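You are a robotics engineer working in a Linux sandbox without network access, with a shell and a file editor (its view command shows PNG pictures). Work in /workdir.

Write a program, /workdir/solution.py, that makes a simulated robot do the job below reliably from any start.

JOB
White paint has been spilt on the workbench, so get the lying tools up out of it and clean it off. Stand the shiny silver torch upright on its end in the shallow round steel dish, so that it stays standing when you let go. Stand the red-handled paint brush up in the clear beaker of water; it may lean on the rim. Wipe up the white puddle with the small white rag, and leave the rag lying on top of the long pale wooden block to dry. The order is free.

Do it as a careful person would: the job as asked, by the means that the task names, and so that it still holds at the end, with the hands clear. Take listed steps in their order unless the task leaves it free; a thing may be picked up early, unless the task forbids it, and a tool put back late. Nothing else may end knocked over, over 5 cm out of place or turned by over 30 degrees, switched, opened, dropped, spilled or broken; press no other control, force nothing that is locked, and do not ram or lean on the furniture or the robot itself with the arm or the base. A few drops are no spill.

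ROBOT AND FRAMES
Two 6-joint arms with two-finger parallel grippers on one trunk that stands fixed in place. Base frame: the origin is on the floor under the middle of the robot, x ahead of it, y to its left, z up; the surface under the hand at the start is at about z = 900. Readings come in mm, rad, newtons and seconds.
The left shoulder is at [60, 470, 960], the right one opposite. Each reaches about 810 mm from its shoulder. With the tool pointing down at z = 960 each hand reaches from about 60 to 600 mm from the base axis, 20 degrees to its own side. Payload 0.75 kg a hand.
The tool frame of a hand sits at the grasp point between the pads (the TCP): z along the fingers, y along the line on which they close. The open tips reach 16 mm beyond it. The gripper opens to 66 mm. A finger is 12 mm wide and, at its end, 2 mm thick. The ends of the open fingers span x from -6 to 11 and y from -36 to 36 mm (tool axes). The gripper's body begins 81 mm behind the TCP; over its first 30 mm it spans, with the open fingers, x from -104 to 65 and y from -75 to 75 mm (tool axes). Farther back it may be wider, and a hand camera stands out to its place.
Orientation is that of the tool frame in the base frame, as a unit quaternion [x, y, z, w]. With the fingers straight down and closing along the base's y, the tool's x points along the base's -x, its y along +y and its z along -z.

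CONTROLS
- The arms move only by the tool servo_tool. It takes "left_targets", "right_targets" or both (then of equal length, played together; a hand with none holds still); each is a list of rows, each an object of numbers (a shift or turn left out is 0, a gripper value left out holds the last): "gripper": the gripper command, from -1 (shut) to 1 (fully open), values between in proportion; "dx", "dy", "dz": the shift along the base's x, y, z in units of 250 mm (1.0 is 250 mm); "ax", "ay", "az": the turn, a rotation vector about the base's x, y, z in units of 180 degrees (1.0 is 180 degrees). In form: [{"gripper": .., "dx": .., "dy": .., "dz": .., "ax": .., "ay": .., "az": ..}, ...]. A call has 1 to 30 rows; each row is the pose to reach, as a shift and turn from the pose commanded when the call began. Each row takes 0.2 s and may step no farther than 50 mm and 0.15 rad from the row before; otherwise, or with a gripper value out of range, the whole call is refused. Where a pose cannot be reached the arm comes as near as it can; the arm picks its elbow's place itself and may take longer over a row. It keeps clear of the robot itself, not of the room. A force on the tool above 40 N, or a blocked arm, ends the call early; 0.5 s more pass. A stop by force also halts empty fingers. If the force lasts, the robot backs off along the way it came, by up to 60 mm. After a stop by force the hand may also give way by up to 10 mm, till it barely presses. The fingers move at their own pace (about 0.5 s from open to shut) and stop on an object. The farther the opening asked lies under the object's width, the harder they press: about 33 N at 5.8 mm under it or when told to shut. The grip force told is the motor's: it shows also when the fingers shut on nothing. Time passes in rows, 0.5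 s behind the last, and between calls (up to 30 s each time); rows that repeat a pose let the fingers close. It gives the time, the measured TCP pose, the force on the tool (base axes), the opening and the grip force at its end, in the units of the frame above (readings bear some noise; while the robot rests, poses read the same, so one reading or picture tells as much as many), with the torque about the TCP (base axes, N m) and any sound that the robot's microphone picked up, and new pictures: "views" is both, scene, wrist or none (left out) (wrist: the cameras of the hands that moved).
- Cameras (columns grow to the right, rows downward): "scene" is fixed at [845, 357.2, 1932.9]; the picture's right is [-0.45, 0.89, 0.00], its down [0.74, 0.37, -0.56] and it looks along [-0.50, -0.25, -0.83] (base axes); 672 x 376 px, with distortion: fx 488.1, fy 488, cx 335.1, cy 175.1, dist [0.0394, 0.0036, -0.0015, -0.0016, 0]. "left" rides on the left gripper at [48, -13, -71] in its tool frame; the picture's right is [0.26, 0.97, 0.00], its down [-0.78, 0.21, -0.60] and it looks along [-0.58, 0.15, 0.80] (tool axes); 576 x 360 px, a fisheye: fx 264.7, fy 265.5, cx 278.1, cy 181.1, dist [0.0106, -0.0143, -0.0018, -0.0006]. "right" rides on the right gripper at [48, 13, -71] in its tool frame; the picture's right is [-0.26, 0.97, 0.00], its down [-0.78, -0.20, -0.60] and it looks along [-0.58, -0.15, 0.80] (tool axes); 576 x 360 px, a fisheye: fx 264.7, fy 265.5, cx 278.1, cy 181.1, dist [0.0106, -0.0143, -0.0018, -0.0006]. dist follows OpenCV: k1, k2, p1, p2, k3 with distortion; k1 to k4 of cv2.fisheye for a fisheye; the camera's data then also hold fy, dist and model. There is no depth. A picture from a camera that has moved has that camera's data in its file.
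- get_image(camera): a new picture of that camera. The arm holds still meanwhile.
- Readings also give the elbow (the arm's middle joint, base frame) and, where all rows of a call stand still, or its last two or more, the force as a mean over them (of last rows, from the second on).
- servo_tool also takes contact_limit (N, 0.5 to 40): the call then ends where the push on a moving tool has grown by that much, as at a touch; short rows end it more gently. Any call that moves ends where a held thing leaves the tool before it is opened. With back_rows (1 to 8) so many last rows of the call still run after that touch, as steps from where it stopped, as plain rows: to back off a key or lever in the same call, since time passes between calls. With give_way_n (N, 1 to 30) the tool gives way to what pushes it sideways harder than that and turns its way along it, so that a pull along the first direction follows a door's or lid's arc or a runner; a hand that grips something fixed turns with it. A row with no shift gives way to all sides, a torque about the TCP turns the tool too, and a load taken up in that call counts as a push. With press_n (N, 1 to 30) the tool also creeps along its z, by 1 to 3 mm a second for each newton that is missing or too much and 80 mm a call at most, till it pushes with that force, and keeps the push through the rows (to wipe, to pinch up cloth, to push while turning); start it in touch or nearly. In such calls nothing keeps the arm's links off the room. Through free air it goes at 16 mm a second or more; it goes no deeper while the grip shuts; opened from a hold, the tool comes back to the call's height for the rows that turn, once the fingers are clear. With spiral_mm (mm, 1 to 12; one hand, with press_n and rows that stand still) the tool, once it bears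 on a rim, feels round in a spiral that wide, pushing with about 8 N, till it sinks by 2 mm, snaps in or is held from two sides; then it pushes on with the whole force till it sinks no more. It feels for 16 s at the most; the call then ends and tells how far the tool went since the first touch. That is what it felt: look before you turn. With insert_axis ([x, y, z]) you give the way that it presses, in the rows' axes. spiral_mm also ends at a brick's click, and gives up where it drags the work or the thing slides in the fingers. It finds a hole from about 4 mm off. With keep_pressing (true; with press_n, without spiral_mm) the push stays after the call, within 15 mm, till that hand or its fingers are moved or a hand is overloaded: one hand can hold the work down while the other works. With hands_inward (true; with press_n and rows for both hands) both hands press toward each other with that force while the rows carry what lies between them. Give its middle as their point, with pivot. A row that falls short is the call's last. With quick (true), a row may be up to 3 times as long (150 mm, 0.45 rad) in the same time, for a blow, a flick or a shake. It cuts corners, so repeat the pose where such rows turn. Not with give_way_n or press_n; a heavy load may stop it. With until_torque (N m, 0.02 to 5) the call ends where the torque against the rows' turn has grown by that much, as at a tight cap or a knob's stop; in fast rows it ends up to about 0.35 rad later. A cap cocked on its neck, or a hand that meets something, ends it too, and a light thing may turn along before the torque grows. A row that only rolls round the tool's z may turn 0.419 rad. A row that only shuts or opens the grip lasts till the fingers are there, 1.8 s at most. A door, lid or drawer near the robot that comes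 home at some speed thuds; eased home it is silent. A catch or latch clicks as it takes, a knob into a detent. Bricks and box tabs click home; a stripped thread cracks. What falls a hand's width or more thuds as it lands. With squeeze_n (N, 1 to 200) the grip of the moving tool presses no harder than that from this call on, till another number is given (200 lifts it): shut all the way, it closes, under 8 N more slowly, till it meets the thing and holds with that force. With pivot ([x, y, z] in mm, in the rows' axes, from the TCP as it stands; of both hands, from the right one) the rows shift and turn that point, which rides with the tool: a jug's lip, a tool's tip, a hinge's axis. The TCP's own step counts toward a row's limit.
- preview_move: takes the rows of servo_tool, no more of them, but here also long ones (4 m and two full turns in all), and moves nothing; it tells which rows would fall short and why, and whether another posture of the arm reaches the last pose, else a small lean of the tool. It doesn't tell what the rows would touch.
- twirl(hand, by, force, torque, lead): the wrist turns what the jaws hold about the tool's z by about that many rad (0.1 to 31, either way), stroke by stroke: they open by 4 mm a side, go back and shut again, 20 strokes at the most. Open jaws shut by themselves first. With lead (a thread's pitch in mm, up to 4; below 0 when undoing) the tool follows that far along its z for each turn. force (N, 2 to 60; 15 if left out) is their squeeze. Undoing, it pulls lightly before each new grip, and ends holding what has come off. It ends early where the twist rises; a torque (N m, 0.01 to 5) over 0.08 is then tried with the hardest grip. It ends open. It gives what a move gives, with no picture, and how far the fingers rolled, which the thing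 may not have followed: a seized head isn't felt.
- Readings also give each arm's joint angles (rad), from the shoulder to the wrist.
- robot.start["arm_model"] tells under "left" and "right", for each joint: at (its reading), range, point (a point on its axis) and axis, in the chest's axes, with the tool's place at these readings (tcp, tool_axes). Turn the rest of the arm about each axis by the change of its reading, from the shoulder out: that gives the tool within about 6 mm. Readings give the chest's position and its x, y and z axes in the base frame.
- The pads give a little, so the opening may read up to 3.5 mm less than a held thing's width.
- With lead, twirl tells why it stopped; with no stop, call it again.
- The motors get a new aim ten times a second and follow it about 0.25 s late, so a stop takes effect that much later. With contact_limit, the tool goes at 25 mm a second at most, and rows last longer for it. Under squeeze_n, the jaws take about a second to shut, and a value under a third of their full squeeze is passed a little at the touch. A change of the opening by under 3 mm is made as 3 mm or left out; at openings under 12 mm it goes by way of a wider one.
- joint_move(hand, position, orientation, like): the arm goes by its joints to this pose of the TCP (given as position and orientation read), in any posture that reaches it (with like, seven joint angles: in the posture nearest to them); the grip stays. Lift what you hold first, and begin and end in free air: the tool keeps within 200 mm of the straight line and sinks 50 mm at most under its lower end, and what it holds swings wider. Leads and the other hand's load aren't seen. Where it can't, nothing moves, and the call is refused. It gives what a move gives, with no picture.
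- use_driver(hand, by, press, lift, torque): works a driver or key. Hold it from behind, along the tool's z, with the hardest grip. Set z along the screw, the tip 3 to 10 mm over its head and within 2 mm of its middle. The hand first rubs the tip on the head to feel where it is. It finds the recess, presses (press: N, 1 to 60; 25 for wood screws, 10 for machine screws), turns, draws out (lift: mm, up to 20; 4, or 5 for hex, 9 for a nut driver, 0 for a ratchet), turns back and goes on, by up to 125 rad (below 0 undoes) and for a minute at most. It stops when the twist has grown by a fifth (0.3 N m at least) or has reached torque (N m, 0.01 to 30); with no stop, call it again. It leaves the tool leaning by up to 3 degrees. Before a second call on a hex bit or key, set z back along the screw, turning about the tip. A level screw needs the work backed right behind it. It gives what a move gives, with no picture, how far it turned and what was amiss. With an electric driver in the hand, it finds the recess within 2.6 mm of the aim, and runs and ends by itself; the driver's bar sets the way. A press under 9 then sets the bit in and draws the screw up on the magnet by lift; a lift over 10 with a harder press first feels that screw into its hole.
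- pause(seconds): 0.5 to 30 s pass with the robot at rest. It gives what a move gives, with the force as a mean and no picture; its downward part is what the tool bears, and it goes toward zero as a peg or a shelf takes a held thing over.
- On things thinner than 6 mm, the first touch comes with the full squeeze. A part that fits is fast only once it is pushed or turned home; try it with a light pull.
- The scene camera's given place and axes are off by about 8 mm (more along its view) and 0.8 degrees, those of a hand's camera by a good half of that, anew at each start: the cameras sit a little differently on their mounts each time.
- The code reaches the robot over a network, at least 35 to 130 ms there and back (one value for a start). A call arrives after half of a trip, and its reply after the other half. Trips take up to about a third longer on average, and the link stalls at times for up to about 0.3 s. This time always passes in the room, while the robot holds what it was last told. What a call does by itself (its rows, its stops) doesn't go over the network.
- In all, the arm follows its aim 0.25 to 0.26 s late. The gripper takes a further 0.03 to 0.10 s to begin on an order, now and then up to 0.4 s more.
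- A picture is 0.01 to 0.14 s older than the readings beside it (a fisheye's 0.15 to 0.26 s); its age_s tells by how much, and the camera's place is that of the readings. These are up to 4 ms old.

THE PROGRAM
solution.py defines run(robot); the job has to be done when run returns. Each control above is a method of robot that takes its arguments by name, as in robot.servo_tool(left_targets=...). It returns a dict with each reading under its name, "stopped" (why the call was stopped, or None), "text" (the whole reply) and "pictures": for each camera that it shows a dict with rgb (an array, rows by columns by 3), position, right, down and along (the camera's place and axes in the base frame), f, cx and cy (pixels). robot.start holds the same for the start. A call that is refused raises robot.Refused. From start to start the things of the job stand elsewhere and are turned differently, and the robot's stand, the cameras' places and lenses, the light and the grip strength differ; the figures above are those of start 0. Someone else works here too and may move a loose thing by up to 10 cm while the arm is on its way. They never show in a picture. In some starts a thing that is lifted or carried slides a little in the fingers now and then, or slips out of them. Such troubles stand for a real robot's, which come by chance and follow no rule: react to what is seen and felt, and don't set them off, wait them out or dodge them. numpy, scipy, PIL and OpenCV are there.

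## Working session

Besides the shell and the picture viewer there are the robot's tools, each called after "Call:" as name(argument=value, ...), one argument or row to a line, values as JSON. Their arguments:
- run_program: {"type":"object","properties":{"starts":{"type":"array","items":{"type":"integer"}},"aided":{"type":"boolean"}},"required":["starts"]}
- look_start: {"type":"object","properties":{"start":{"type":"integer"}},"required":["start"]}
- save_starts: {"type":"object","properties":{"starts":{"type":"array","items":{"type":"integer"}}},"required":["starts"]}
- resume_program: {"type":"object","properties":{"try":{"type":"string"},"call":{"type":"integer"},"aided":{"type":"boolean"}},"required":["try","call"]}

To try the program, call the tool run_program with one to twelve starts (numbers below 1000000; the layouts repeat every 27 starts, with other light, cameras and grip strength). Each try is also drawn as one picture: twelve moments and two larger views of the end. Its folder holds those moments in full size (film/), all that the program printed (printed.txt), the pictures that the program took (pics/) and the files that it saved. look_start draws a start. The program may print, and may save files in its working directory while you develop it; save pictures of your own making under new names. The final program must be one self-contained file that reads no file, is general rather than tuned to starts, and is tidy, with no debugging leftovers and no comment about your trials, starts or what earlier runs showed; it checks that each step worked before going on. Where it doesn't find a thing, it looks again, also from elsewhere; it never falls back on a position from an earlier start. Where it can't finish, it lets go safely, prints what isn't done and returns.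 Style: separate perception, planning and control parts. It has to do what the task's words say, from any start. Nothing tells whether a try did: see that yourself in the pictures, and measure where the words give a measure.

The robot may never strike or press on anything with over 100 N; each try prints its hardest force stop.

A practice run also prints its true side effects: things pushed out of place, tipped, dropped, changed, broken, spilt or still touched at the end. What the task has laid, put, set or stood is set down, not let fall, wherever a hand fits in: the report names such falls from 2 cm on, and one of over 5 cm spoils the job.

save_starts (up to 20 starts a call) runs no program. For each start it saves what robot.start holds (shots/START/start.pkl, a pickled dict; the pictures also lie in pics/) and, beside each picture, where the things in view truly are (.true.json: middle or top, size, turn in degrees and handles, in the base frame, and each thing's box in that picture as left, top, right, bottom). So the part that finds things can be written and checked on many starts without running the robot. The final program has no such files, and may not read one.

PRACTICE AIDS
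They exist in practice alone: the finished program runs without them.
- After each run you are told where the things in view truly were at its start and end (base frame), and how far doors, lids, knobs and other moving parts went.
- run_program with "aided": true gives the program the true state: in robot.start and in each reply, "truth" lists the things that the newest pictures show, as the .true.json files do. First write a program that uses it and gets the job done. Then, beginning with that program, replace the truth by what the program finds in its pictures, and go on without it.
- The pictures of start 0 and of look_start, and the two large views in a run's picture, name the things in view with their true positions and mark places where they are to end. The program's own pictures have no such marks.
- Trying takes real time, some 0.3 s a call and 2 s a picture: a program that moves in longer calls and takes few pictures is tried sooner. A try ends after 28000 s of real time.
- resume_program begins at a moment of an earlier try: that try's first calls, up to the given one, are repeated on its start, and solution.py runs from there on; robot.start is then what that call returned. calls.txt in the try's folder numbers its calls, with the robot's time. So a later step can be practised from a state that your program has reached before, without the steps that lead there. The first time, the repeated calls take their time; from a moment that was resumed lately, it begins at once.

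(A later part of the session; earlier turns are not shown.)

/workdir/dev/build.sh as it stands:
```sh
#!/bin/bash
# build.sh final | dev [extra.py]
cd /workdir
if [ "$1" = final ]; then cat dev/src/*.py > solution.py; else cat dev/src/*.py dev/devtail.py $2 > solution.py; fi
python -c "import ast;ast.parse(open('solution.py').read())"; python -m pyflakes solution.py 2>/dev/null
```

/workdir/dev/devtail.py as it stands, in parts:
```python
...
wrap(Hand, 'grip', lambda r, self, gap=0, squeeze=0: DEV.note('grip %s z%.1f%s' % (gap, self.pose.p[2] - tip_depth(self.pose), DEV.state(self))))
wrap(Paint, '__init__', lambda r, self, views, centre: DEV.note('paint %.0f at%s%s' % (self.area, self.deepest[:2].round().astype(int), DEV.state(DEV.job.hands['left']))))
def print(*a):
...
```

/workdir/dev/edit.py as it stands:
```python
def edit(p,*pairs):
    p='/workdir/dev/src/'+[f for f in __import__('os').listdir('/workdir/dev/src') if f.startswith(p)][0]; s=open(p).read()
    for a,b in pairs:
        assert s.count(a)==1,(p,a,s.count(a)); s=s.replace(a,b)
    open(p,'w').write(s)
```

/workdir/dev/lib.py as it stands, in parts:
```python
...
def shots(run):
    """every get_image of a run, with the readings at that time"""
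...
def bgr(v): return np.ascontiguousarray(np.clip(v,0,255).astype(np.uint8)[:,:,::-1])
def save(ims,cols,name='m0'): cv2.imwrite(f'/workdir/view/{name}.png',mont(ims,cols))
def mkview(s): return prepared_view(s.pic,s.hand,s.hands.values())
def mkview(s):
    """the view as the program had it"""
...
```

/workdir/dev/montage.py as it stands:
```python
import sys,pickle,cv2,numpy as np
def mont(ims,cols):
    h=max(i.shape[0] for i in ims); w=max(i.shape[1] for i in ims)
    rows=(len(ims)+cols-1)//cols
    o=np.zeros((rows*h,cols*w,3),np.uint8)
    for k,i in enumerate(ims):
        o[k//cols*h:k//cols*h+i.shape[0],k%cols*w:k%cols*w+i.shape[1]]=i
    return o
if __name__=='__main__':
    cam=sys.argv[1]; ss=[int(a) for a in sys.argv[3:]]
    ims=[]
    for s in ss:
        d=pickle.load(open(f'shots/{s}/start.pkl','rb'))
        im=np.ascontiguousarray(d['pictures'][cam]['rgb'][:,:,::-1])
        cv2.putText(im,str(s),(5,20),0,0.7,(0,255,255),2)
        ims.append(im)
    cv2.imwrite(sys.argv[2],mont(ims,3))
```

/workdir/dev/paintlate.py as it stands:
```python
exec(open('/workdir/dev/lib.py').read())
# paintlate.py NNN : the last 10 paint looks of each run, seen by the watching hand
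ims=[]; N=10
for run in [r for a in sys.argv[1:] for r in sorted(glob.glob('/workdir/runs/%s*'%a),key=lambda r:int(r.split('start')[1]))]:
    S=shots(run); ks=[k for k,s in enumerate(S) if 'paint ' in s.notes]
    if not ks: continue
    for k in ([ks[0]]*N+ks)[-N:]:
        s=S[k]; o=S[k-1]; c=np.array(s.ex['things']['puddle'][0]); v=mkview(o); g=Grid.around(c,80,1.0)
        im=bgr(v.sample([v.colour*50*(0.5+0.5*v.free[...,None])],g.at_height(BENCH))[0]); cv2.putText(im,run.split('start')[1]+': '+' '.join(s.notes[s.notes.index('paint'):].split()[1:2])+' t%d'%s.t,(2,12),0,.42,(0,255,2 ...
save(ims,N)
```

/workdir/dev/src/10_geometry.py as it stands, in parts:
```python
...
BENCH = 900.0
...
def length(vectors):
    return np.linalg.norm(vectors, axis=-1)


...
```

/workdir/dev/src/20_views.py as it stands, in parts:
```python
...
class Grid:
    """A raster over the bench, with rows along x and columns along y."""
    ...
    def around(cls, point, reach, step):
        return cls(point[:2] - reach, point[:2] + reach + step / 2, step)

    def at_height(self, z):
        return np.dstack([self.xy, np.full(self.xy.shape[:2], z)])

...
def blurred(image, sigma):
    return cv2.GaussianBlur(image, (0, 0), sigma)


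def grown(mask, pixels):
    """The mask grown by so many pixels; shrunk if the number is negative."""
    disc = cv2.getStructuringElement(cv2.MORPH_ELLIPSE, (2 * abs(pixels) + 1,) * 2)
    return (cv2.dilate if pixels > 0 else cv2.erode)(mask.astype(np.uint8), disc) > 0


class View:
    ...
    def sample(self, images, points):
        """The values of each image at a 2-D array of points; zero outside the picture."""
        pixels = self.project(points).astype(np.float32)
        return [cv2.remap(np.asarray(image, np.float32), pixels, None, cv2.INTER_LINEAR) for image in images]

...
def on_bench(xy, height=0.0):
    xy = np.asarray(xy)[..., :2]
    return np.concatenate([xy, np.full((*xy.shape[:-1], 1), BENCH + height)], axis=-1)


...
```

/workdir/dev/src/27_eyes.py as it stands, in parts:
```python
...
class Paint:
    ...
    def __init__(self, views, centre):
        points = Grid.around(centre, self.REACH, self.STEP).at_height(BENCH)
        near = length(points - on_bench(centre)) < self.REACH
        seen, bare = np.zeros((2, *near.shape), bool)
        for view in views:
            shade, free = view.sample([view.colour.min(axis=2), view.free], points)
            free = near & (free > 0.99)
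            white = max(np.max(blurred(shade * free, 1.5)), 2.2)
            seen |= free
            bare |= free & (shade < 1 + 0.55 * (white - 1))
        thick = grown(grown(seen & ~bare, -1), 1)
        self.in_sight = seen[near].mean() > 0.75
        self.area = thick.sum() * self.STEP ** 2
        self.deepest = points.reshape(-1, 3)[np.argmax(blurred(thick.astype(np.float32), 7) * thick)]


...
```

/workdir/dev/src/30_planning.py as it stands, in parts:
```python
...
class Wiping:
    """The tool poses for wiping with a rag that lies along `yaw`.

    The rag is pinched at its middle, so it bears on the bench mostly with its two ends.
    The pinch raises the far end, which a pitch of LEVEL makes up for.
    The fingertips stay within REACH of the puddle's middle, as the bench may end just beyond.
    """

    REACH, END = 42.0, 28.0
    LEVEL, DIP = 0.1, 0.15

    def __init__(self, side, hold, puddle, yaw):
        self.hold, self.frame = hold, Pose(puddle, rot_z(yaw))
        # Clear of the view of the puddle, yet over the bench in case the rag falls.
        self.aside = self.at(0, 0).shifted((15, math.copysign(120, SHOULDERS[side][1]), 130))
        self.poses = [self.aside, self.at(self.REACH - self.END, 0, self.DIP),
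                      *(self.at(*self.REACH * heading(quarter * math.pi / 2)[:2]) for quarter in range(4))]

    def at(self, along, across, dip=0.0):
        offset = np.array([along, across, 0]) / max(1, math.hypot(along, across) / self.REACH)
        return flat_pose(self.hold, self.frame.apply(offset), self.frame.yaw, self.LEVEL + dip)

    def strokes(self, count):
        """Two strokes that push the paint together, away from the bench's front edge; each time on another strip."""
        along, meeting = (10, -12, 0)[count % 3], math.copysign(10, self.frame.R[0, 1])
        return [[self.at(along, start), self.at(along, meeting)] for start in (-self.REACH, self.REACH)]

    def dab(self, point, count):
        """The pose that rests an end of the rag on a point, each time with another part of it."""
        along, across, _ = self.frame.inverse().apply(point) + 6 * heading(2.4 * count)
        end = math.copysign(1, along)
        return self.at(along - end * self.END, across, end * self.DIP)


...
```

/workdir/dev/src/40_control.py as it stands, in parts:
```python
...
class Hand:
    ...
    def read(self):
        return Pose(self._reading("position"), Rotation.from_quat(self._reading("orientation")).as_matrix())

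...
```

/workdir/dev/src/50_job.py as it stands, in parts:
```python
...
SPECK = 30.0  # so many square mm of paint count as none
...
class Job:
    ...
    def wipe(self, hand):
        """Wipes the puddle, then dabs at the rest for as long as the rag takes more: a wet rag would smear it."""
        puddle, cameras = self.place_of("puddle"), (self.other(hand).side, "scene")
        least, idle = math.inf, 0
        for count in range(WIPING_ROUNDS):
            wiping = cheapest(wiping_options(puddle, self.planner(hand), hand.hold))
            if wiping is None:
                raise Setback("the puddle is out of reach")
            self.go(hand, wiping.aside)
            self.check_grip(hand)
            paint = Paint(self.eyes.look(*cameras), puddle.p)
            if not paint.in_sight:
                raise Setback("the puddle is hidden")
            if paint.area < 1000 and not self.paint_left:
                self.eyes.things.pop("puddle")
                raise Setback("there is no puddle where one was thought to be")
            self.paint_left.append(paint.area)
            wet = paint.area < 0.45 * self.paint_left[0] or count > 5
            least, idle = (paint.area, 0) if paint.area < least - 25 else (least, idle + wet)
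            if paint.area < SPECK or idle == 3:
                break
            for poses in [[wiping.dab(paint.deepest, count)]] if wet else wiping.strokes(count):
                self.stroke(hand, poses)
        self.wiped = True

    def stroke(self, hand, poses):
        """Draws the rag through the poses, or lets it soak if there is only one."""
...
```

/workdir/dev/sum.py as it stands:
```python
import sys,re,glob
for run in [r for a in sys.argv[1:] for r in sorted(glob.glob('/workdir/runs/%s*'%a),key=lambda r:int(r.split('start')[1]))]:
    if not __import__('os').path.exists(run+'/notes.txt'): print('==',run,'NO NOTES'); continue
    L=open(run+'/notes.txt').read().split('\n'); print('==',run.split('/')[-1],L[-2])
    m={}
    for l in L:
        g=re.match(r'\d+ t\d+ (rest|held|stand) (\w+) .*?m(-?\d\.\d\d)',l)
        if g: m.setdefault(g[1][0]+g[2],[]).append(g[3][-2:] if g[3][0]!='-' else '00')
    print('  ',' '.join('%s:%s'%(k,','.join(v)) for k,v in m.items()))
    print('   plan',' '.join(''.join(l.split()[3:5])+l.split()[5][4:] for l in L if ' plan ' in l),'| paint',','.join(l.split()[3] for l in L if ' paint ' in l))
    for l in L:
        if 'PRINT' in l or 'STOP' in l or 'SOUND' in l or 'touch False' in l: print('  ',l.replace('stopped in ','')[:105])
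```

View /workdir/view/m0.png

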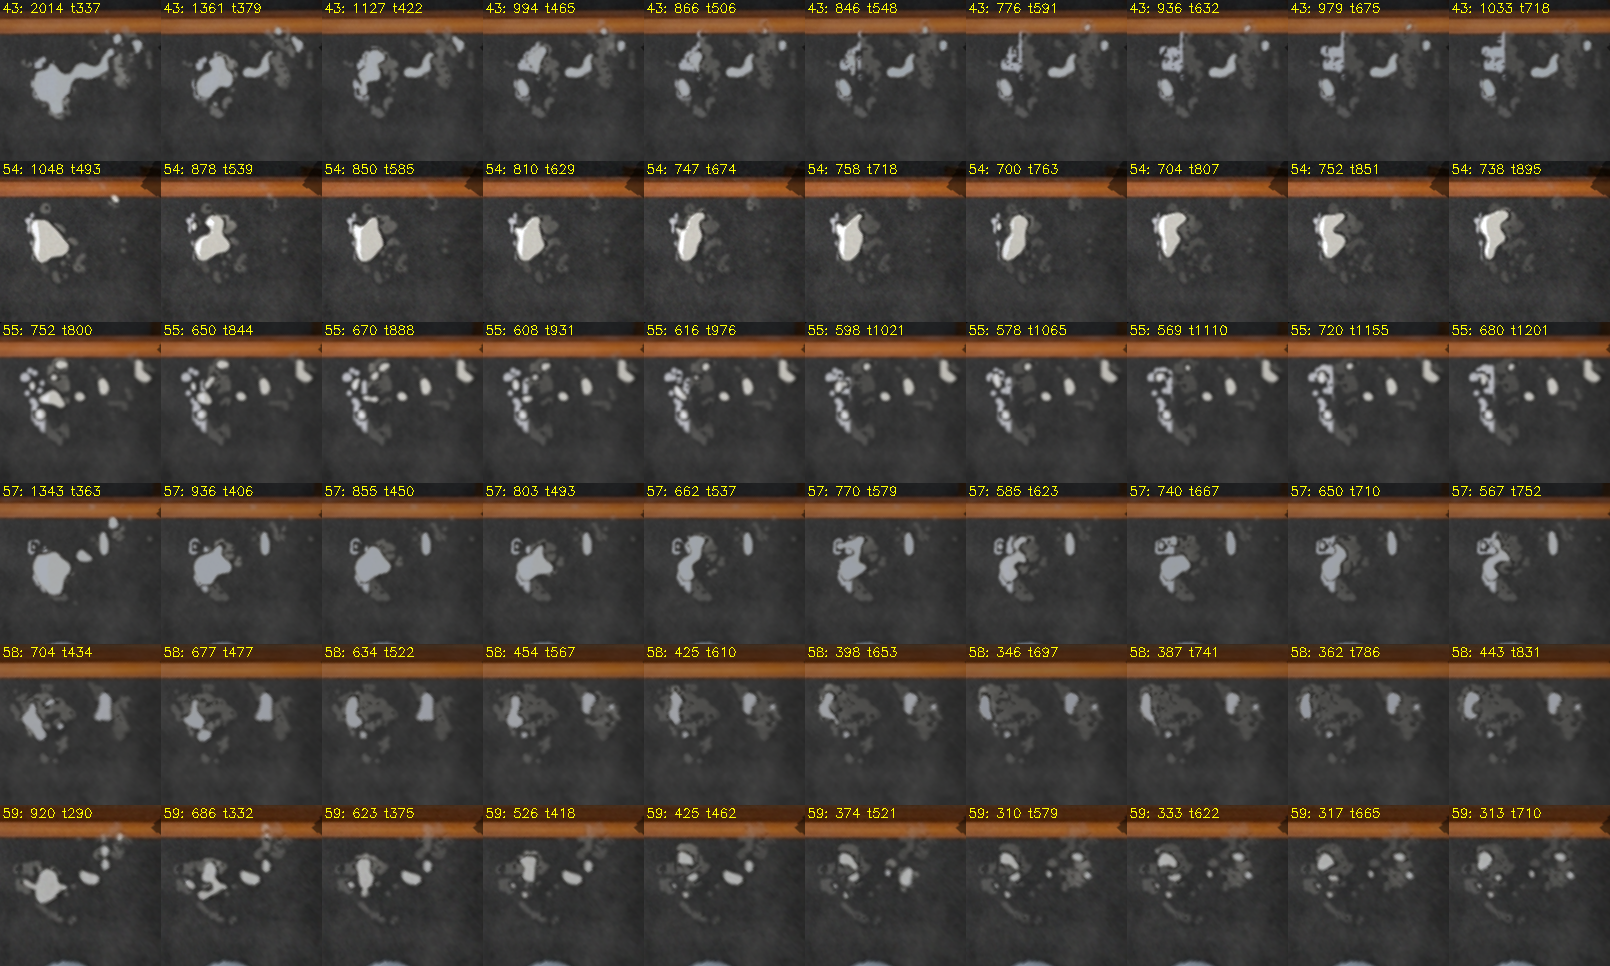

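```bash
cd /workdir && cat > /tmp/pe.py <<'E'
exec(open('/workdir/dev/lib.py').read())
ims=[]; N=7
for run in [r for a in sys.argv[1:] for r in sorted(glob.glob('/workdir/runs/%s*'%a),key=lambda r:int(r.split('start')[1]))]:
    S=shots(run); ks=[k for k,s in enumerate(S) if 'paint ' in s.notes]
    for k in ks[:N]:
        s=S[k]; o=S[k-1]; c=np.array(s.ex['things']['puddle'][0]); v=mkview(o); g=Grid.around(c,90,1.5)
        im=bgr(v.sample([v.colour*50*(0.5+0.5*v.free[...,None])],g.at_height(BENCH))[0]); cv2.putText(im,run.split('start')[1]+': '+' '.join(s.notes[s.notes.index('paint'):].split()[1:2]),(2,12),0,.42,(0,255,255)); ims.append(im)
A=ims[:len(ims)//2]; B=ims[len(ims)//2:]
save([x for r in range(len(A)//N) for x in A[r*N:r*N+N]+B[r*N:r*N+N]],2*N)
E
python /tmp/pe.py 045 040
```

```text
(no output)
```

View /workdir/view/m0.png

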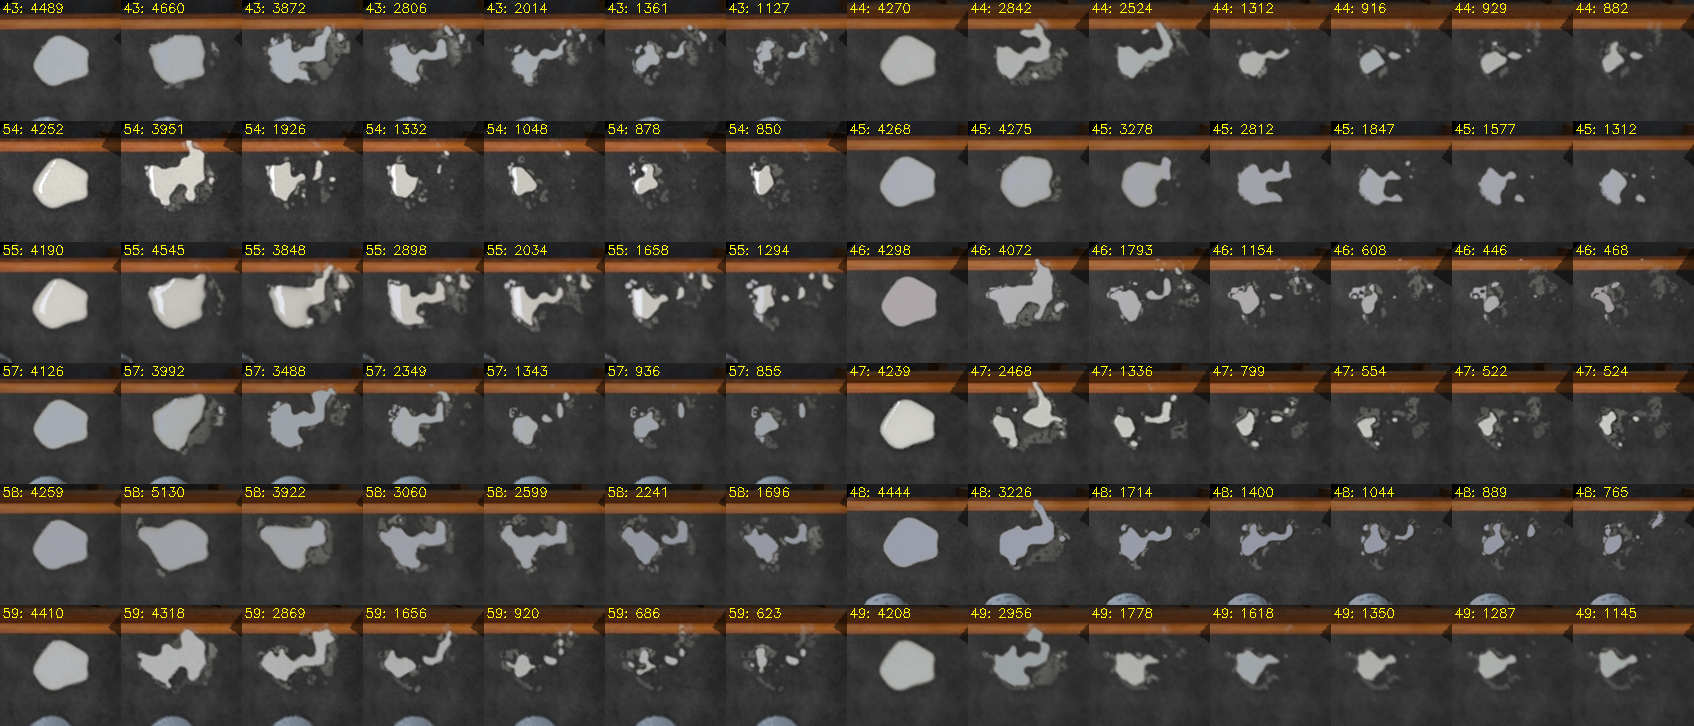

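```bash
cd /workdir && cat > /tmp/e3.py <<'E'
exec(open('/workdir/dev/edit.py').read())
edit('30',
('''    The pinch raises the far end, which a pitch of LEVEL makes up for.
''','''    The pinch raises the far end, so the hand pitches by DIP to dab with that one.
'''),
('''    REACH, END = 42.0, 28.0
    LEVEL, DIP = 0.1, 0.15
''','''    REACH, END, DIP = 42.0, 28.0, 0.25
'''),
('''self.frame.yaw, self.LEVEL + dip)''','''self.frame.yaw, dip)'''),
('''        end = math.copysign(1, along)
        return self.at(along - end * self.END, across, end * self.DIP)
''','''        return self.at(along - self.END, across, self.DIP) if along > 0 else self.at(along + self.END, across)
'''))
edit('27',
('''        points = Grid.around(centre, self.REACH, self.STEP).at_height(BENCH)
        near = length(points - on_bench(centre)) < self.REACH
''','''        self.points = Grid.around(centre, self.REACH, self.STEP).at_height(BENCH)
        near = length(self.points - on_bench(centre)) < self.REACH
'''),
('''view.free], points)
            free = near''','''view.free], self.points)
            free = near'''),
('''        thick = grown(grown(seen & ~bare, -1), 1)
        self.in_sight = seen[near].mean() > 0.75
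        self.area = thick.sum() * self.STEP ** 2
        self.deepest = points.reshape(-1, 3)[np.argmax(blurred(thick.astype(np.float32), 7) * thick)]
''','''        self.thick = grown(grown(seen & ~bare, -1), 1)
        self.in_sight = seen[near].mean() > 0.75
        self.area = self.thick.sum() * self.STEP ** 2

    def heart(self, avoid):
        """The point with the most paint around it, if possible away from the given ones."""
        amount = blurred(self.thick.astype(np.float32), 7) * self.thick
        for point in avoid:
            amount[length(self.points - point) < 18] *= 0.3
        return self.points.reshape(-1, 3)[np.argmax(amount)]
'''))
edit('50',
('''        least, idle = math.inf, 0
''','''        least, dabbed = math.inf, []  # the least paint seen, and the places dabbed at since
'''),
('''            wet = paint.area < 0.45 * self.paint_left[0] or count > 5
            least, idle = (paint.area, 0) if paint.area < least - 25 else (least, idle + wet)
            if paint.area < SPECK or idle == 3:
                break
            for poses in [[wiping.dab(paint.deepest, count)]] if wet else wiping.strokes(count):
                self.stroke(hand, poses)
''','''            if paint.area < least - 25:
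                least, dabbed = paint.area, []
            if paint.area < SPECK or len(dabbed) == 3:
                break
            if paint.area > 0.45 * self.paint_left[0] and count < 6:
                for poses in wiping.strokes(count):
                    self.stroke(hand, poses)
            else:
                dabbed.append(paint.heart(avoid=dabbed))
                self.stroke(hand, [wiping.dab(dabbed[-1], count)])
'''))
E
python /tmp/e3.py; sed -i 's/self.deepest\[:2\]/self.heart([])[:2]/' dev/devtail.py; dev/build.sh dev; sed -n 30,100p runs/045_start43/notes.txt | grep -v "rest \(dish\|beaker\|brush\|block\|rag\)" | cut -c1-160 | head -30; sed -n 12,30p runs/045_start43/notes.txt | cut -c1-160; echo; sed -n 8,22p runs/045_start55/notes.txt | cut -c1-160; grep -B6 -A3 "PRINT Setback: the torch" runs/045_start55/notes.txt | cut -c1-160
```

```text
68 t100 plan torch left cost7.3 along0 tilt0.30
68 t100 plan torch left cost7.3 along0 tilt0.30
72 t124 rest torch n3 l0 m0.62 at[435 263 919] y115 t-3 d[-1  6 -3] ty114.0 tt0
75 t127 close torch True at[434 263 919] y115 t-3 d[-2  6 -3] ty114.0 tt0
78 t132 grip 0 z902.8 l F[ 3 -4 11] g26.2/32.8
82 t135 held torch m0.31 ch[ 2.3  1.4 11.4][ 2.5 18.1 -0.9] at[436 261 979] y101 t15 d[1 9 6] ty100.0 tt20
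82 t135 PRINT Setback: the torch does not sit well in the fingers.
90 t144 touch True l err[ 0.5 -0.2 22. ][ 0.2 -0.4 -0.1] F[-6  6 -8] g28.2/32.3
91 t146 grip 66.0 z925.4 l F[-4  3 -2] g65.9/0.0
93 t149 grip 66.0 z1132.2 r F[-2 -2  0] g65.9/0.1
111 t174 stand torch m0.02 at[616  69 996] y0 t90 d[ 189 -185   75] ty100.0 tt36
111 t174 rest torch n25 l0 m0.26 at[658  36 919] y48 t-3 d[ 231 -218   -2] ty100.0 tt36
111 t174 rest torch n25 l28 m0.30 at[626  69 947] y24 t10 d[ 199 -185   26] ty100.0 tt36
111 t174 rest torch n25 l29 m0.30 at[633  73 948] y-173 t-15 d[ 206 -181   27] ty100.0 tt36
111 t174 rest torch n25 l19 m0.30 at[634  52 938] y28 t13 d[ 207 -202   17] ty100.0 tt36
111 t174 rest torch n25 l22 m0.30 at[635  58 941] y180 t-19 d[ 208 -196   20] ty100.0 tt36
111 t174 rest torch n48 l0 m0.69 at[431 255 919] y102 t-3 d[ 4  1 -2] ty100.0 tt36
111 t174 plan rag left cost6.0 along-0 tilt0.80
118 t200 close rag True at[599 191 903] y140 t-0 d[4 0 0] tyNone ttNone
120 t204 touch True l err[ 0.6 -0.2  0.7][-0.3 -0.2  0.6] F[-1  1 10] g65.9/0.1
121 t206 grip 12.0 z900.0 l F[-1  1  7] g12.2/0.2
122 t207 grip 0 z900.2 l F[ 3 -1 10] g6.7/14.4
128 t214 paint 4489 at[ 415 -100] l F[-3  3  2] g6.7/14.6
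132 t220 touch True l err[0.9 0.4 1.4][ 0.   0.2 -0.1] F[-7 11 -5] g6.7/13.9
138 t234 touch True l err[-0.6 -0.2  1. ][0.2 0.  0.1] F[-1  0 -5] g6.7/14.4
144 t243 paint 4660 at[ 412 -104] l F[ 1 -1  6] g6.7/14.3
149 t251 touch True l err[ 0.8 -0.7  0.8][-0.4 -0.4 -0.3] F[ 3 -6 -8] g6.7/13.7
156 t268 touch True l err[-0.6  0.   0.7][ 0.  -0.2 -0.1] F[ 2 -4 -6] g6.7/13.9
162 t276 paint 3872 at[ 418 -124] l F[ 6 -8  4] g6.7/14.1
166 t283 touch True l err[-0.1 -0.2  2.9][-0.4  0.4  0.2] F[-2  3 -8] g6.7/14.4
25 t45 rest torch n3 l0 m0.68 at[436 258 919] y127 t-3 d[ 2  1 -3] ty127.0 tt0
28 t48 close torch True at[436 257 919] y127 t-3 d[ 2  0 -3] ty127.0 tt0
31 t52 grip 0 z903.5 l F[-6  2  7] g30.7/32.5
33 t55 PRINT Setback: the torch slipped in the fingers.
47 t71 touch True l err[1.4 2.3 1.7][ 0.3 -0.   0.1] F[ -1   0 -11] g26.2/32.5
48 t72 grip 66.0 z909.1 l F[ 2 -1 -8] g65.9/0.1
50 t75 grip 66.0 z1130.0 r F[-2 -2  0] g65.9/0.1
68 t100 rest dish n3 l0 m0.59 at[636  47 900] y0 t90 d[  2   3 -21] ty-10.0 tt0
68 t100 stand torch m0.02 at[685  18 996] y0 t90 d[ 249 -239   74] ty114.0 tt0
68 t100 rest torch n25 l0 m0.27 at[660  27 919] y16 t-3 d[ 224 -230   -3] ty114.0 tt0
68 t100 rest torch n25 l28 m0.29 at[627  68 947] y29 t10 d[ 191 -189   25] ty114.0 tt0
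68 t100 rest torch n25 l29 m0.30 at[621 105 948] y170 t-15 d[ 185 -152   26] ty114.0 tt0
68 t100 rest torch n25 l19 m0.32 at[633  59 938] y29 t13 d[ 197 -198   16] ty114.0 tt0
68 t100 rest torch n25 l22 m0.31 at[622 102 941] y165 t-19 d[ 186 -155   19] ty114.0 tt0
68 t100 rest torch n48 l0 m0.70 at[437 258 919] y116 t-3 d[ 1  1 -3] ty114.0 tt0
68 t100 rest beaker n3 l0 m0.48 at[ 538 -122  900] y0 t90 d[  2   2 -60] ty74.0 tt0
68 t100 rest brush n48 l0 m0.77 at[ 531 -322  908] y-74 t-0 d[5 7 0] ty-75.0 tt0
68 t100 rest block n3 l0 m0.83 at[488 449 910] y93 t-0 d[-2  3  0] ty93.0 tt0
68 t100 rest rag n48 l0 m0.63 at[596 193 903] y139 t-0 d[1 2 0] tyNone ttNone

21 t23 rest rag n48 l0 m0.77 at[542 239 903] y138 t-0 d[-3 -2  0] tyNone ttNone
21 t23 rest puddle n48 l0 m0.89 at[358 -51 900] y0 t90
21 t23 plan torch left cost27.4 along-24 tilt-0.00
21 t23 plan torch left cost4.3 along0 tilt0.40
21 t23 plan torch left cost1.8 along0 tilt0.30
21 t23 plan torch left cost6.3 along0 tilt0.40
21 t23 plan torch left cost7.7 along0 tilt0.30
21 t23 plan torch left cost35.5 along-12 tilt-0.00
21 t23 plan torch left cost6.2 along0 tilt0.30
21 t23 plan torch left cost2.9 along0 tilt0.30
21 t23 plan torch left cost1.7 along0 tilt0.40
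21 t23 plan torch left cost27.4 along-24 tilt-0.00
21 t23 plan torch left cost26.5 along-24 tilt-0.00
21 t23 plan torch left cost8.5 along0 tilt0.30
21 t23 plan torch left cost3.8 along0 tilt0.30
21 t23 plan torch right cost21.8 along-12 tilt0.60
25 t61 reg left [-7 -1  3][-0.7  0.  -0.2] n122
25 t61 rest torch n3 l0 m0.77 at[394 130 919] y108 t-3 d[-1 -2 -3] ty108.0 tt0
28 t64 close torch True at[403 133 919] y100 t-3 d[ 17 -65  -3] ty106.0 tt0
32 t69 grip 0 z901.1 l F[ 6 -4  9] g28.6/33.0
36 t74 held torch m0.11 ch[-0.8 -0.9 -2. ][-0.4  1.7  1.5] at[406 133 994] y98 t-2 d[ 14 -61  34] ty101.0 tt31
36 t74 PRINT Setback: the torch does not sit well in the fingers.
47 t86 touch True l err[-2.5  1.5 23.5][ 0.3  0.1 -0.1] F[ -3   5 -11] g26.7/33.6
48 t87 grip 66.0 z925.2 l F[-2  0 -8] g65.7/0.1
50 t90 grip 66.0 z1128.8 r F[-1 -1 -1] g65.9/0.0
```

Call:
run_program(
  starts=[60,61,62,63,64,65],
  aided=true,
)

```text
start 60: the program ran to its end; ended at 890 s after 369 calls; force stops 0; side effects: none; picture: runs/046_start60/film.png
truly, at the start (base frame, mm): torch middle [350.0, 219.0, 922.0], turned -61.0 degrees; steel parts dish middle [583.0, 84.0, 921.0], turned 7.0 degrees; paint brush middle [507.0, -318.0, 908.0], turned 3.0 degrees; water beaker middle [487.0, -168.0, 960.0], turned -63.0 degrees; white rag middle [545.0, 241.0, 903.0], its own corners [[492.0, 257.0, 903.0], [564.0, 193.0, 903.0], [597.0, 223.0, 903.0], [525.0, 287.0, 903.0]], 100% lying open; maple offcut middle [367.0, 425.0, 910.0], turned -133.0 degrees; old bridge plate middle [550.0, 500.0, 906.0], turned -90.0 degrees; guitar neck middle [154.0, -771.0, 992.0], turned -21.0 degrees; inner neck holder bar middle [209.0, -807.0, 1020.0], turned to -0.0 degrees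 (shut 0.0, open 110.0); sanding block middle [578.0, -539.0, 910.0], turned -42.0 degrees; sixth tuning peg middle [-14.0, -662.0, 975.0], turned to 0.0 degrees (shut 0.0, open 360.0); high E guitar string middle [274.0, -824.0, 944.0]; B guitar string middle [250.0, -821.0, 941.0]; outer neck holder bar middle [45.0, -746.0, 980.0], turned to 0.6 degrees (shut 0.0, open 110.0); G guitar string middle [232.0, -815.0, 933.0]; D guitar string middle [227.0, -820.0, 930.0]
truly, at the end (base frame, mm): torch middle [580.0, 81.0, 996.0], turned -2.0 degrees; steel parts dish middle [583.0, 84.0, 921.0], turned 7.0 degrees; paint brush middle [495.0, -143.0, 1002.0], turned -105.0 degrees; water beaker middle [487.0, -168.0, 960.0], turned -63.0 degrees; white rag middle [366.0, 417.0, 925.0], its own corners [[357.0, 377.0, 923.0], [408.0, 430.0, 923.0], [384.0, 456.0, 923.0], [325.0, 407.0, 923.0]], 84% lying open; maple offcut middle [367.0, 425.0, 910.0], turned -133.0 degrees; guitar neck middle [154.0, -771.0, 992.0], turned -21.0 degrees; inner neck holder bar middle [209.0, -807.0, 1020.0], turned to -0.0 degrees (shut 0.0, open 110.0); old bridge plate middle [550.0, 500.0, 906.0], turned -90.0 degrees; sixth tuning peg middle [-14.0, -662.0, 975.0], turned to 0.0 degrees (shut 0.0, open 360.0); sanding block middle [578.0, -539.0, 910.0], turned -42.0 degrees; outer neck holder bar middle [45.0, -746.0, 980.0], turned to 0.6 degrees (shut 0.0, open 110.0); high E guitar string middle [274.0, -824.0, 944.0]; B guitar string middle [250.0, -821.0, 941.0]; G guitar string middle [232.0, -815.0, 933.0]; fifth tuning peg middle [-49.0, -651.0, 966.0], turned to 0.0 degrees (shut 0.0, open 360.0)
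truly, parts that move: inner neck holder bar turns from 0 (shut) to 110 (open) degrees: -0 at the start, -0 to -0 on the way, -0 at the end; sixth tuning peg turns from 0 (shut) to 360 (open) degrees: 0 at the start, 0 to 0 on the way, 0 at the end; outer neck holder bar turns from 0 (shut) to 110 (open) degrees: 0.6 at the start, 0.6 to 0.6 on the way, 0.6 at the end; fifth tuning peg turns from 0 (shut) to 360 (open) degrees: 0 at the start, 0 to 0 on the way, 0 at the end; cleaner start key slides from 0 (shut) to 2 (open) mm: -0 at the start, -0 to -0 on the way, -0 at the end; cleaner lid turns from 0 (shut) to 105 (open) degrees: -0 at the start, -0 to -0 on the way, -0 at the end; buffing wheel turns from 0 (shut) to 360 (open) degrees: 0 at the start, 0 to 0 on the way, 0 at the end; kitchen scale tare button slides from 0 (shut) to 2 (open) mm: -0 at the start, -0 to -0 on the way, -0 at the end
The rag took no more paint: 7% of the puddle's area is left.

start 61: the program ran to its end; ended at 1011 s after 406 calls; force stops 0; side effects: none; picture: runs/046_start61/film.png
truly, at the start (base frame, mm): torch middle [306.0, 202.0, 922.0], turned -73.0 degrees; steel parts dish middle [537.0, 92.0, 921.0], turned 173.0 degrees; paint brush middle [468.0, -320.0, 908.0], turned -72.0 degrees; water beaker middle [450.0, -85.0, 960.0], turned 110.0 degrees; white rag middle [495.0, 241.0, 903.0], its own corners [[442.0, 257.0, 903.0], [514.0, 193.0, 903.0], [547.0, 223.0, 903.0], [475.0, 287.0, 903.0]], 100% lying open; maple offcut middle [385.0, 381.0, 910.0], turned -7.0 degrees; sanding block middle [528.0, -539.0, 910.0], turned -42.0 degrees; inner neck holder bar middle [159.0, -807.0, 1020.0], turned to -0.0 degrees (shut 0.0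, open 110.0); guitar neck middle [104.0, -771.0, 992.0], turned -21.0 degrees; black meter plug middle [597.0, -670.0, 967.0], turned -86.0 degrees; red meter plug middle [606.0, -688.0, 967.0], turned -86.0 degrees; high E guitar string middle [224.0, -824.0, 944.0]; B guitar string middle [200.0, -821.0, 941.0]; G guitar string middle [182.0, -815.0, 933.0]; spare knob middle [654.0, -524.0, 912.0], turned -50.0 degrees; D guitar string middle [177.0, -820.0, 930.0]
truly, at the end (base frame, mm): torch middle [533.0, 95.0, 996.0], turned -9.0 degrees; steel parts dish middle [537.0, 92.0, 921.0], turned 173.0 degrees; paint brush middle [460.0, -61.0, 1002.0], turned -111.0 degrees; water beaker middle [450.0, -85.0, 960.0], turned 110.0 degrees; white rag middle [375.0, 382.0, 924.0], its own corners [[328.0, 367.0, 923.0], [412.0, 356.0, 923.0], [420.0, 395.0, 923.0], [340.0, 409.0, 923.0]], 87% lying open; maple offcut middle [385.0, 381.0, 910.0], turned -6.0 degrees; old bridge plate middle [500.0, 500.0, 906.0], turned -90.0 degrees; sanding block middle [528.0, -539.0, 910.0], turned -42.0 degrees; inner neck holder bar middle [159.0, -807.0, 1020.0], turned to -0.0 degrees (shut 0.0, open 110.0); guitar neck middle [104.0, -771.0, 992.0], turned -21.0 degrees; dull control plate middle [590.0, 480.0, 901.0], turned -95.0 degrees; black meter plug middle [597.0, -670.0, 967.0], turned -86.0 degrees; high E guitar string middle [224.0, -824.0, 944.0]; B guitar string middle [200.0, -821.0, 941.0]; G guitar string middle [182.0, -815.0, 933.0]
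truly, parts that move: inner neck holder bar turns from 0 (shut) to 110 (open) degrees: -0 at the start, -0 to -0 on the way, -0 at the end; cleaner start key slides from 0 (shut) to 2 (open) mm: -0 at the start, -0 to -0 on the way, -0 at the end; cleaner lid turns from 0 (shut) to 105 (open) degrees: -0 at the start, -0 to -0 on the way, -0 at the end; buffing wheel turns from 0 (shut) to 360 (open) degrees: 0 at the start, 0 to 0 on the way, 0 at the end; kitchen scale tare button slides from 0 (shut) to 2 (open) mm: -0 at the start, -0 to -0 on the way, -0 at the end; buffer power key slides from 0 (shut) to 2 (open) mm: -0 at the start, -0 to -0 on the way, -0 at the end; peg winder handle turns from 0 (shut) to 360 (open) degrees: 0 at the start, 0 to 0 on the way, 0 at the end; multimeter dial turns from 0 (shut) to 180 (open) degrees: 0 at the start, 0 to 0 on the way, 0 at the end
The rag took no more paint: 13% of the puddle's area is left.

start 62: the program ran to its end; ended at 1080 s after 420 calls; force stops 0; side effects: none; picture: runs/046_start62/film.png
truly, at the start (base frame, mm): torch middle [395.0, 229.0, 922.0], turned 153.0 degrees; steel parts dish middle [610.0, 93.0, 921.0], turned -157.0 degrees; paint brush middle [405.0, -251.0, 908.0], turned -149.0 degrees; water beaker middle [495.0, -81.0, 960.0], turned -174.0 degrees; white rag middle [545.0, 241.0, 903.0], its own corners [[492.0, 257.0, 903.0], [564.0, 193.0, 903.0], [597.0, 223.0, 903.0], [525.0, 287.0, 903.0]], 100% lying open; maple offcut middle [396.0, 426.0, 910.0], turned -136.0 degrees; guitar neck middle [154.0, -771.0, 992.0], turned -21.0 degrees; sanding block middle [578.0, -539.0, 910.0], turned -42.0 degrees; inner neck holder bar middle [209.0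, -807.0, 1020.0], turned to -0.0 degrees (shut 0.0, open 110.0); high E guitar string middle [274.0, -824.0, 944.0]; B guitar string middle [250.0, -821.0, 941.0]; outer neck holder bar middle [45.0, -746.0, 980.0], turned to 0.6 degrees (shut 0.0, open 110.0); G guitar string middle [232.0, -815.0, 933.0]; D guitar string middle [227.0, -820.0, 930.0]; A guitar string middle [232.0, -833.0, 932.0]; low E guitar string middle [242.0, -842.0, 934.0]
truly, at the end (base frame, mm): torch middle [607.0, 94.0, 996.0], turned 12.0 degrees; steel parts dish middle [610.0, 93.0, 921.0], turned -157.0 degrees; paint brush middle [520.0, -73.0, 1002.0], turned -161.0 degrees; water beaker middle [495.0, -81.0, 960.0], turned -174.0 degrees; white rag middle [394.0, 414.0, 925.0], its own corners [[379.0, 369.0, 923.0], [438.0, 427.0, 923.0], [412.0, 455.0, 923.0], [350.0, 401.0, 923.0]], 83% lying open; maple offcut middle [396.0, 426.0, 910.0], turned -136.0 degrees; guitar neck middle [154.0, -771.0, 992.0], turned -21.0 degrees; inner neck holder bar middle [209.0, -807.0, 1020.0], turned to -0.0 degrees (shut 0.0, open 110.0); old bridge plate middle [550.0, 500.0, 906.0], turned -90.0 degrees; sanding block middle [578.0, -539.0, 910.0], turned -42.0 degrees; outer neck holder bar middle [45.0, -746.0, 980.0], turned to 0.6 degrees (shut 0.0, open 110.0); high E guitar string middle [274.0, -824.0, 944.0]; B guitar string middle [250.0, -821.0, 941.0]; G guitar string middle [232.0, -815.0, 933.0]; D guitar string middle [227.0, -820.0, 930.0]
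truly, parts that move: inner neck holder bar turns from 0 (shut) to 110 (open) degrees: -0 at the start, -0 to -0 on the way, -0 at the end; outer neck holder bar turns from 0 (shut) to 110 (open) degrees: 0.6 at the start, 0.6 to 0.6 on the way, 0.6 at the end; cleaner lid turns from 0 (shut) to 105 (open) degrees: -0 at the start, -0 to -0 on the way, -0 at the end; buffing wheel turns from 0 (shut) to 360 (open) degrees: 0 at the start, 0 to 0 on the way, 0 at the end; kitchen scale tare button slides from 0 (shut) to 2 (open) mm: -0 at the start, -0 to -0 on the way, -0 at the end; buffer power key slides from 0 (shut) to 2 (open) mm: -0 at the start, -0 to -0 on the way, -0 at the end; red tool case lid turns from 0 (shut) to 115 (open) degrees: -0 at the start, -0 to -0 on the way, -0 at the end; peg winder handle turns from 0 (shut) to 360 (open) degrees: 0 at the start, 0 to 0 on the way, 0 at the end
The rag took no more paint: 8% of the puddle's area is left.

start 63: the program ran to its end; ended at 720 s after 312 calls; force stops 0; side effects: none; picture: runs/046_start63/film.png
truly, at the start (base frame, mm): torch middle [378.0, 138.0, 922.0], turned 56.0 degrees; steel parts dish middle [540.0, 80.0, 921.0], turned -90.0 degrees; paint brush middle [402.0, -330.0, 908.0], turned 144.0 degrees; water beaker middle [480.0, -158.0, 960.0], turned -121.0 degrees; white rag middle [545.0, 241.0, 903.0], its own corners [[492.0, 257.0, 903.0], [564.0, 193.0, 903.0], [597.0, 223.0, 903.0], [525.0, 287.0, 903.0]], 100% lying open; maple offcut middle [369.0, 304.0, 910.0], turned 163.0 degrees; guitar neck middle [154.0, -771.0, 992.0], turned -21.0 degrees; inner neck holder bar middle [209.0, -807.0, 1020.0], turned to -0.0 degrees (shut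 0.0, open 110.0); sanding block middle [578.0, -539.0, 910.0], turned -42.0 degrees; sixth tuning peg middle [-14.0, -662.0, 975.0], turned to 0.0 degrees (shut 0.0, open 360.0); high E guitar string middle [274.0, -824.0, 944.0]; B guitar string middle [250.0, -821.0, 941.0]; outer neck holder bar middle [45.0, -746.0, 980.0], turned to 0.6 degrees (shut 0.0, open 110.0); G guitar string middle [232.0, -815.0, 933.0]; D guitar string middle [227.0, -820.0, 930.0]; A guitar string middle [232.0, -833.0, 932.0]
truly, at the end (base frame, mm): torch middle [537.0, 77.0, 996.0], turned -80.0 degrees; steel parts dish middle [540.0, 80.0, 921.0], turned -90.0 degrees; paint brush middle [505.0, -151.0, 1002.0], turned -162.0 degrees; water beaker middle [480.0, -158.0, 960.0], turned -121.0 degrees; white rag middle [361.0, 308.0, 925.0], its own corners [[314.0, 297.0, 923.0], [388.0, 274.0, 923.0], [409.0, 310.0, 923.0], [328.0, 339.0, 923.0]], 86% lying open; maple offcut middle [369.0, 304.0, 910.0], turned 163.0 degrees; guitar neck middle [154.0, -771.0, 992.0], turned -21.0 degrees; inner neck holder bar middle [209.0, -807.0, 1020.0], turned to -0.0 degrees (shut 0.0, open 110.0); old bridge plate middle [550.0, 500.0, 906.0], turned -90.0 degrees; sixth tuning peg middle [-14.0, -662.0, 975.0], turned to 0.0 degrees (shut 0.0, open 360.0); outer neck holder bar middle [45.0, -746.0, 980.0], turned to 0.6 degrees (shut 0.0, open 110.0); sanding block middle [578.0, -539.0, 910.0], turned -42.0 degrees; high E guitar string middle [274.0, -824.0, 944.0]; B guitar string middle [250.0, -821.0, 941.0]; G guitar string middle [232.0, -815.0, 933.0]; fifth tuning peg middle [-49.0, -651.0, 966.0], turned to 0.0 degrees (shut 0.0, open 360.0)
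truly, parts that move: inner neck holder bar turns from 0 (shut) to 110 (open) degrees: -0 at the start, -0 to -0 on the way, -0 at the end; sixth tuning peg turns from 0 (shut) to 360 (open) degrees: 0 at the start, 0 to 0 on the way, 0 at the end; outer neck holder bar turns from 0 (shut) to 110 (open) degrees: 0.6 at the start, 0.6 to 0.6 on the way, 0.6 at the end; fifth tuning peg turns from 0 (shut) to 360 (open) degrees: 0 at the start, 0 to 0 on the way, 0 at the end; cleaner start key slides from 0 (shut) to 2 (open) mm: -0 at the start, -0 to -0 on the way, -0 at the end; cleaner lid turns from 0 (shut) to 105 (open) degrees: -0 at the start, -0 to -0 on the way, -0 at the end; buffing wheel turns from 0 (shut) to 360 (open) degrees: 0 at the start, 0 to 0 on the way, 0 at the end; kitchen scale tare button slides from 0 (shut) to 2 (open) mm: -0 at the start, -0 to -0 on the way, -0 at the end
The rag took no more paint: 13% of the puddle's area is left.

start 64: the program ran to its end; ended at 858 s after 351 calls; force stops 0; side effects: none; picture: runs/046_start64/film.png
truly, at the start (base frame, mm): torch middle [343.0, 169.0, 922.0], turned -160.0 degrees; steel parts dish middle [490.0, 30.0, 921.0], turned -90.0 degrees; paint brush middle [420.0, -308.0, 908.0], turned -71.0 degrees; water beaker middle [452.0, -110.0, 960.0], turned -2.0 degrees; white rag middle [495.0, 191.0, 903.0], its own corners [[442.0, 207.0, 903.0], [514.0, 143.0, 903.0], [547.0, 173.0, 903.0], [475.0, 237.0, 903.0]], 100% lying open; maple offcut middle [368.0, 436.0, 910.0], turned 156.0 degrees; sanding block middle [528.0, -589.0, 910.0], turned -42.0 degrees; black meter plug middle [597.0, -720.0, 967.0], turned -86.0 degrees; guitar neck middle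 [104.0, -821.0, 992.0], turned -21.0 degrees; inner neck holder bar middle [159.0, -857.0, 1020.0], turned to -0.0 degrees (shut 0.0, open 110.0); spare knob middle [654.0, -574.0, 912.0], turned -50.0 degrees; red meter plug middle [606.0, -738.0, 967.0], turned -86.0 degrees
truly, at the end (base frame, mm): torch middle [485.0, 34.0, 996.0], turned -19.0 degrees; steel parts dish middle [490.0, 30.0, 921.0], turned -90.0 degrees; paint brush middle [465.0, -88.0, 1002.0], turned -120.0 degrees; water beaker middle [452.0, -110.0, 960.0], turned -2.0 degrees; white rag middle [359.0, 441.0, 925.0], its own corners [[311.0, 439.0, 923.0], [381.0, 404.0, 923.0], [405.0, 434.0, 923.0], [330.0, 478.0, 923.0]], 83% lying open; maple offcut middle [368.0, 436.0, 910.0], turned 156.0 degrees; old bridge plate middle [500.0, 450.0, 906.0], turned -90.0 degrees; sanding block middle [528.0, -589.0, 910.0], turned -42.0 degrees; dull control plate middle [590.0, 430.0, 901.0], turned -95.0 degrees; guitar neck middle [104.0, -821.0, 992.0], turned -21.0 degrees; inner neck holder bar middle [159.0, -857.0, 1020.0], turned to -0.0 degrees (shut 0.0, open 110.0)
truly, parts that move: inner neck holder bar turns from 0 (shut) to 110 (open) degrees: -0 at the start, -0 to -0 on the way, -0 at the end; buffer power key slides from 0 (shut) to 2 (open) mm: -0 at the start, -0 to -0 on the way, -0 at the end; buffing wheel turns from 0 (shut) to 360 (open) degrees: 0 at the start, 0 to 0 on the way, 0 at the end; cleaner lid turns from 0 (shut) to 105 (open) degrees: -0 at the start, -0 to -0 on the way, -0 at the end; kitchen scale tare button slides from 0 (shut) to 2 (open) mm: -0 at the start, -0 to -0 on the way, -0 at the end; cleaner start key slides from 0 (shut) to 2 (open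) mm: -0 at the start, -0 to -0 on the way, -0 at the end; peg winder handle turns from 0 (shut) to 360 (open) degrees: 0 at the start, 0 to 0 on the way, 0 at the end; multimeter dial turns from 0 (shut) to 180 (open) degrees: 0 at the start, 0 to 0 on the way, 0 at the end
The rag took no more paint: 2% of the puddle's area is left.

start 65: the program ran to its end; ended at 884 s after 406 calls; force stops 1, the hardest at 40 N; side effects: none; picture: runs/046_start65/film.png
truly, at the start (base frame, mm): torch middle [402.0, 181.0, 922.0], turned 118.0 degrees; steel parts dish middle [670.0, 91.0, 921.0], turned 165.0 degrees; paint brush middle [415.0, -264.0, 908.0], turned -56.0 degrees; water beaker middle [536.0, -94.0, 960.0], turned 88.0 degrees; white rag middle [595.0, 241.0, 903.0], its own corners [[542.0, 257.0, 903.0], [614.0, 193.0, 903.0], [647.0, 223.0, 903.0], [575.0, 287.0, 903.0]], 100% lying open; maple offcut middle [505.0, 466.0, 910.0], turned 92.0 degrees; guitar neck middle [204.0, -771.0, 992.0], turned -21.0 degrees; inner neck holder bar middle [259.0, -807.0, 1020.0], turned to -0.0 degrees (shut 0.0, open 110.0); outer neck holder bar middle [95.0, -746.0, 980.0], turned to 0.6 degrees (shut 0.0, open 110.0); old bridge plate middle [600.0, 500.0, 906.0], turned -90.0 degrees; G guitar string middle [282.0, -815.0, 933.0]; B guitar string middle [300.0, -821.0, 941.0]; high E guitar string middle [324.0, -824.0, 944.0]; sanding block middle [628.0, -539.0, 910.0], turned -42.0 degrees; D guitar string middle [277.0, -820.0, 930.0]; A guitar string middle [282.0, -833.0, 932.0]
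truly, at the end (base frame, mm): torch middle [669.0, 93.0, 996.0], turned -50.0 degrees; steel parts dish middle [670.0, 91.0, 921.0], turned 165.0 degrees; paint brush middle [552.0, -73.0, 1002.0], turned -126.0 degrees; water beaker middle [536.0, -94.0, 960.0], turned 88.0 degrees; white rag middle [505.0, 475.0, 924.0], its own corners [[480.0, 516.0, 923.0], [482.0, 438.0, 923.0], [521.0, 429.0, 923.0], [523.0, 516.0, 923.0]], 98% lying open; maple offcut middle [505.0, 466.0, 910.0], turned 92.0 degrees; guitar neck middle [204.0, -771.0, 992.0], turned -21.0 degrees; sixth tuning peg middle [36.0, -662.0, 975.0], turned to 0.0 degrees (shut 0.0, open 360.0); inner neck holder bar middle [259.0, -807.0, 1020.0], turned to -0.0 degrees (shut 0.0, open 110.0); outer neck holder bar middle [95.0, -746.0, 980.0], turned to 0.6 degrees (shut 0.0, open 110.0); G guitar string middle [282.0, -815.0, 933.0]; B guitar string middle [300.0, -821.0, 941.0]; high E guitar string middle [324.0, -824.0, 944.0]; old bridge plate middle [600.0, 500.0, 906.0], turned -90.0 degrees; D guitar string middle [277.0, -820.0, 930.0]
truly, parts that move: inner neck holder bar turns from 0 (shut) to 110 (open) degrees: -0 at the start, -0 to -0 on the way, -0 at the end; outer neck holder bar turns from 0 (shut) to 110 (open) degrees: 0.6 at the start, 0.6 to 0.6 on the way, 0.6 at the end; cleaner start key slides from 0 (shut) to 2 (open) mm: -0 at the start, -0 to -0 on the way, -0 at the end; cleaner lid turns from 0 (shut) to 105 (open) degrees: -0 at the start, -0 to -0 on the way, -0 at the end; buffing wheel turns from 0 (shut) to 360 (open) degrees: 0 at the start, 0 to 0 on the way, 0 at the end; sixth tuning peg turns from 0 (shut) to 360 (open) degrees: 0 at the start,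 0 to 0 on the way, 0 at the end; fifth tuning peg turns from 0 (shut) to 360 (open) degrees: 0 at the start, 0 to 0 on the way, 0 at the end; buffer power key slides from 0 (shut) to 2 (open) mm: -0 at the start, -0 to -0 on the way, -0 at the end
The rag took no more paint: 16% of the puddle's area is left.
```

```bash
cd /workdir; python dev/sum.py 046 | cut -c1-260 | grep -v "^   rdish" | sed 's/.*| paint/   paint/'; python dev/paintlate.py 046
```

```text
== 046_start60 370 t890 END cpu 35 mem 380
   paint 4216,3303,1888,1190,979,778,500,441,439,396,387,394,295,245,248,277,297
   370 t890 PRINT The rag took no more paint: 7% of the puddle's area is left.
== 046_start61 407 t1011 END cpu 36 mem 391
   paint 4277,3436,2565,1798,1377,1112,886,706,673,664,648,536,488,594,533,450,464,608,542
   407 t1011 PRINT The rag took no more paint: 13% of the puddle's area is left.
== 046_start62 421 t1080 END cpu 38 mem 401
   paint 4345,3092,1847,1244,1010,900,806,677,648,614,580,536,457,448,380,436,340,320,369,331
   421 t1080 PRINT The rag took no more paint: 8% of the puddle's area is left.
== 046_start63 313 t720 END cpu 35 mem 386
   paint 3989,3046,1552,940,655,646,639,569,590,538,574,626,533
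   313 t720 PRINT The rag took no more paint: 13% of the puddle's area is left.
== 046_start64 352 t858 END cpu 35 mem 389
   paint 4226,4043,2124,1573,909,610,441,286,182,144,83,65,50,70,63,68
   352 t858 PRINT The rag took no more paint: 2% of the puddle's area is left.
== 046_start65 407 t884 END cpu 34 mem 385
   paint 4437,4030,2061,2009,1555,1112,868,788,801,713,758,695,686,731,752,724
   357 t820 STOP row 1 (right hand): the force on the tool passed its limit at 40 N (the readings are from a
   407 t884 PRINT The rag took no more paint: 16% of the puddle's area is left.
```

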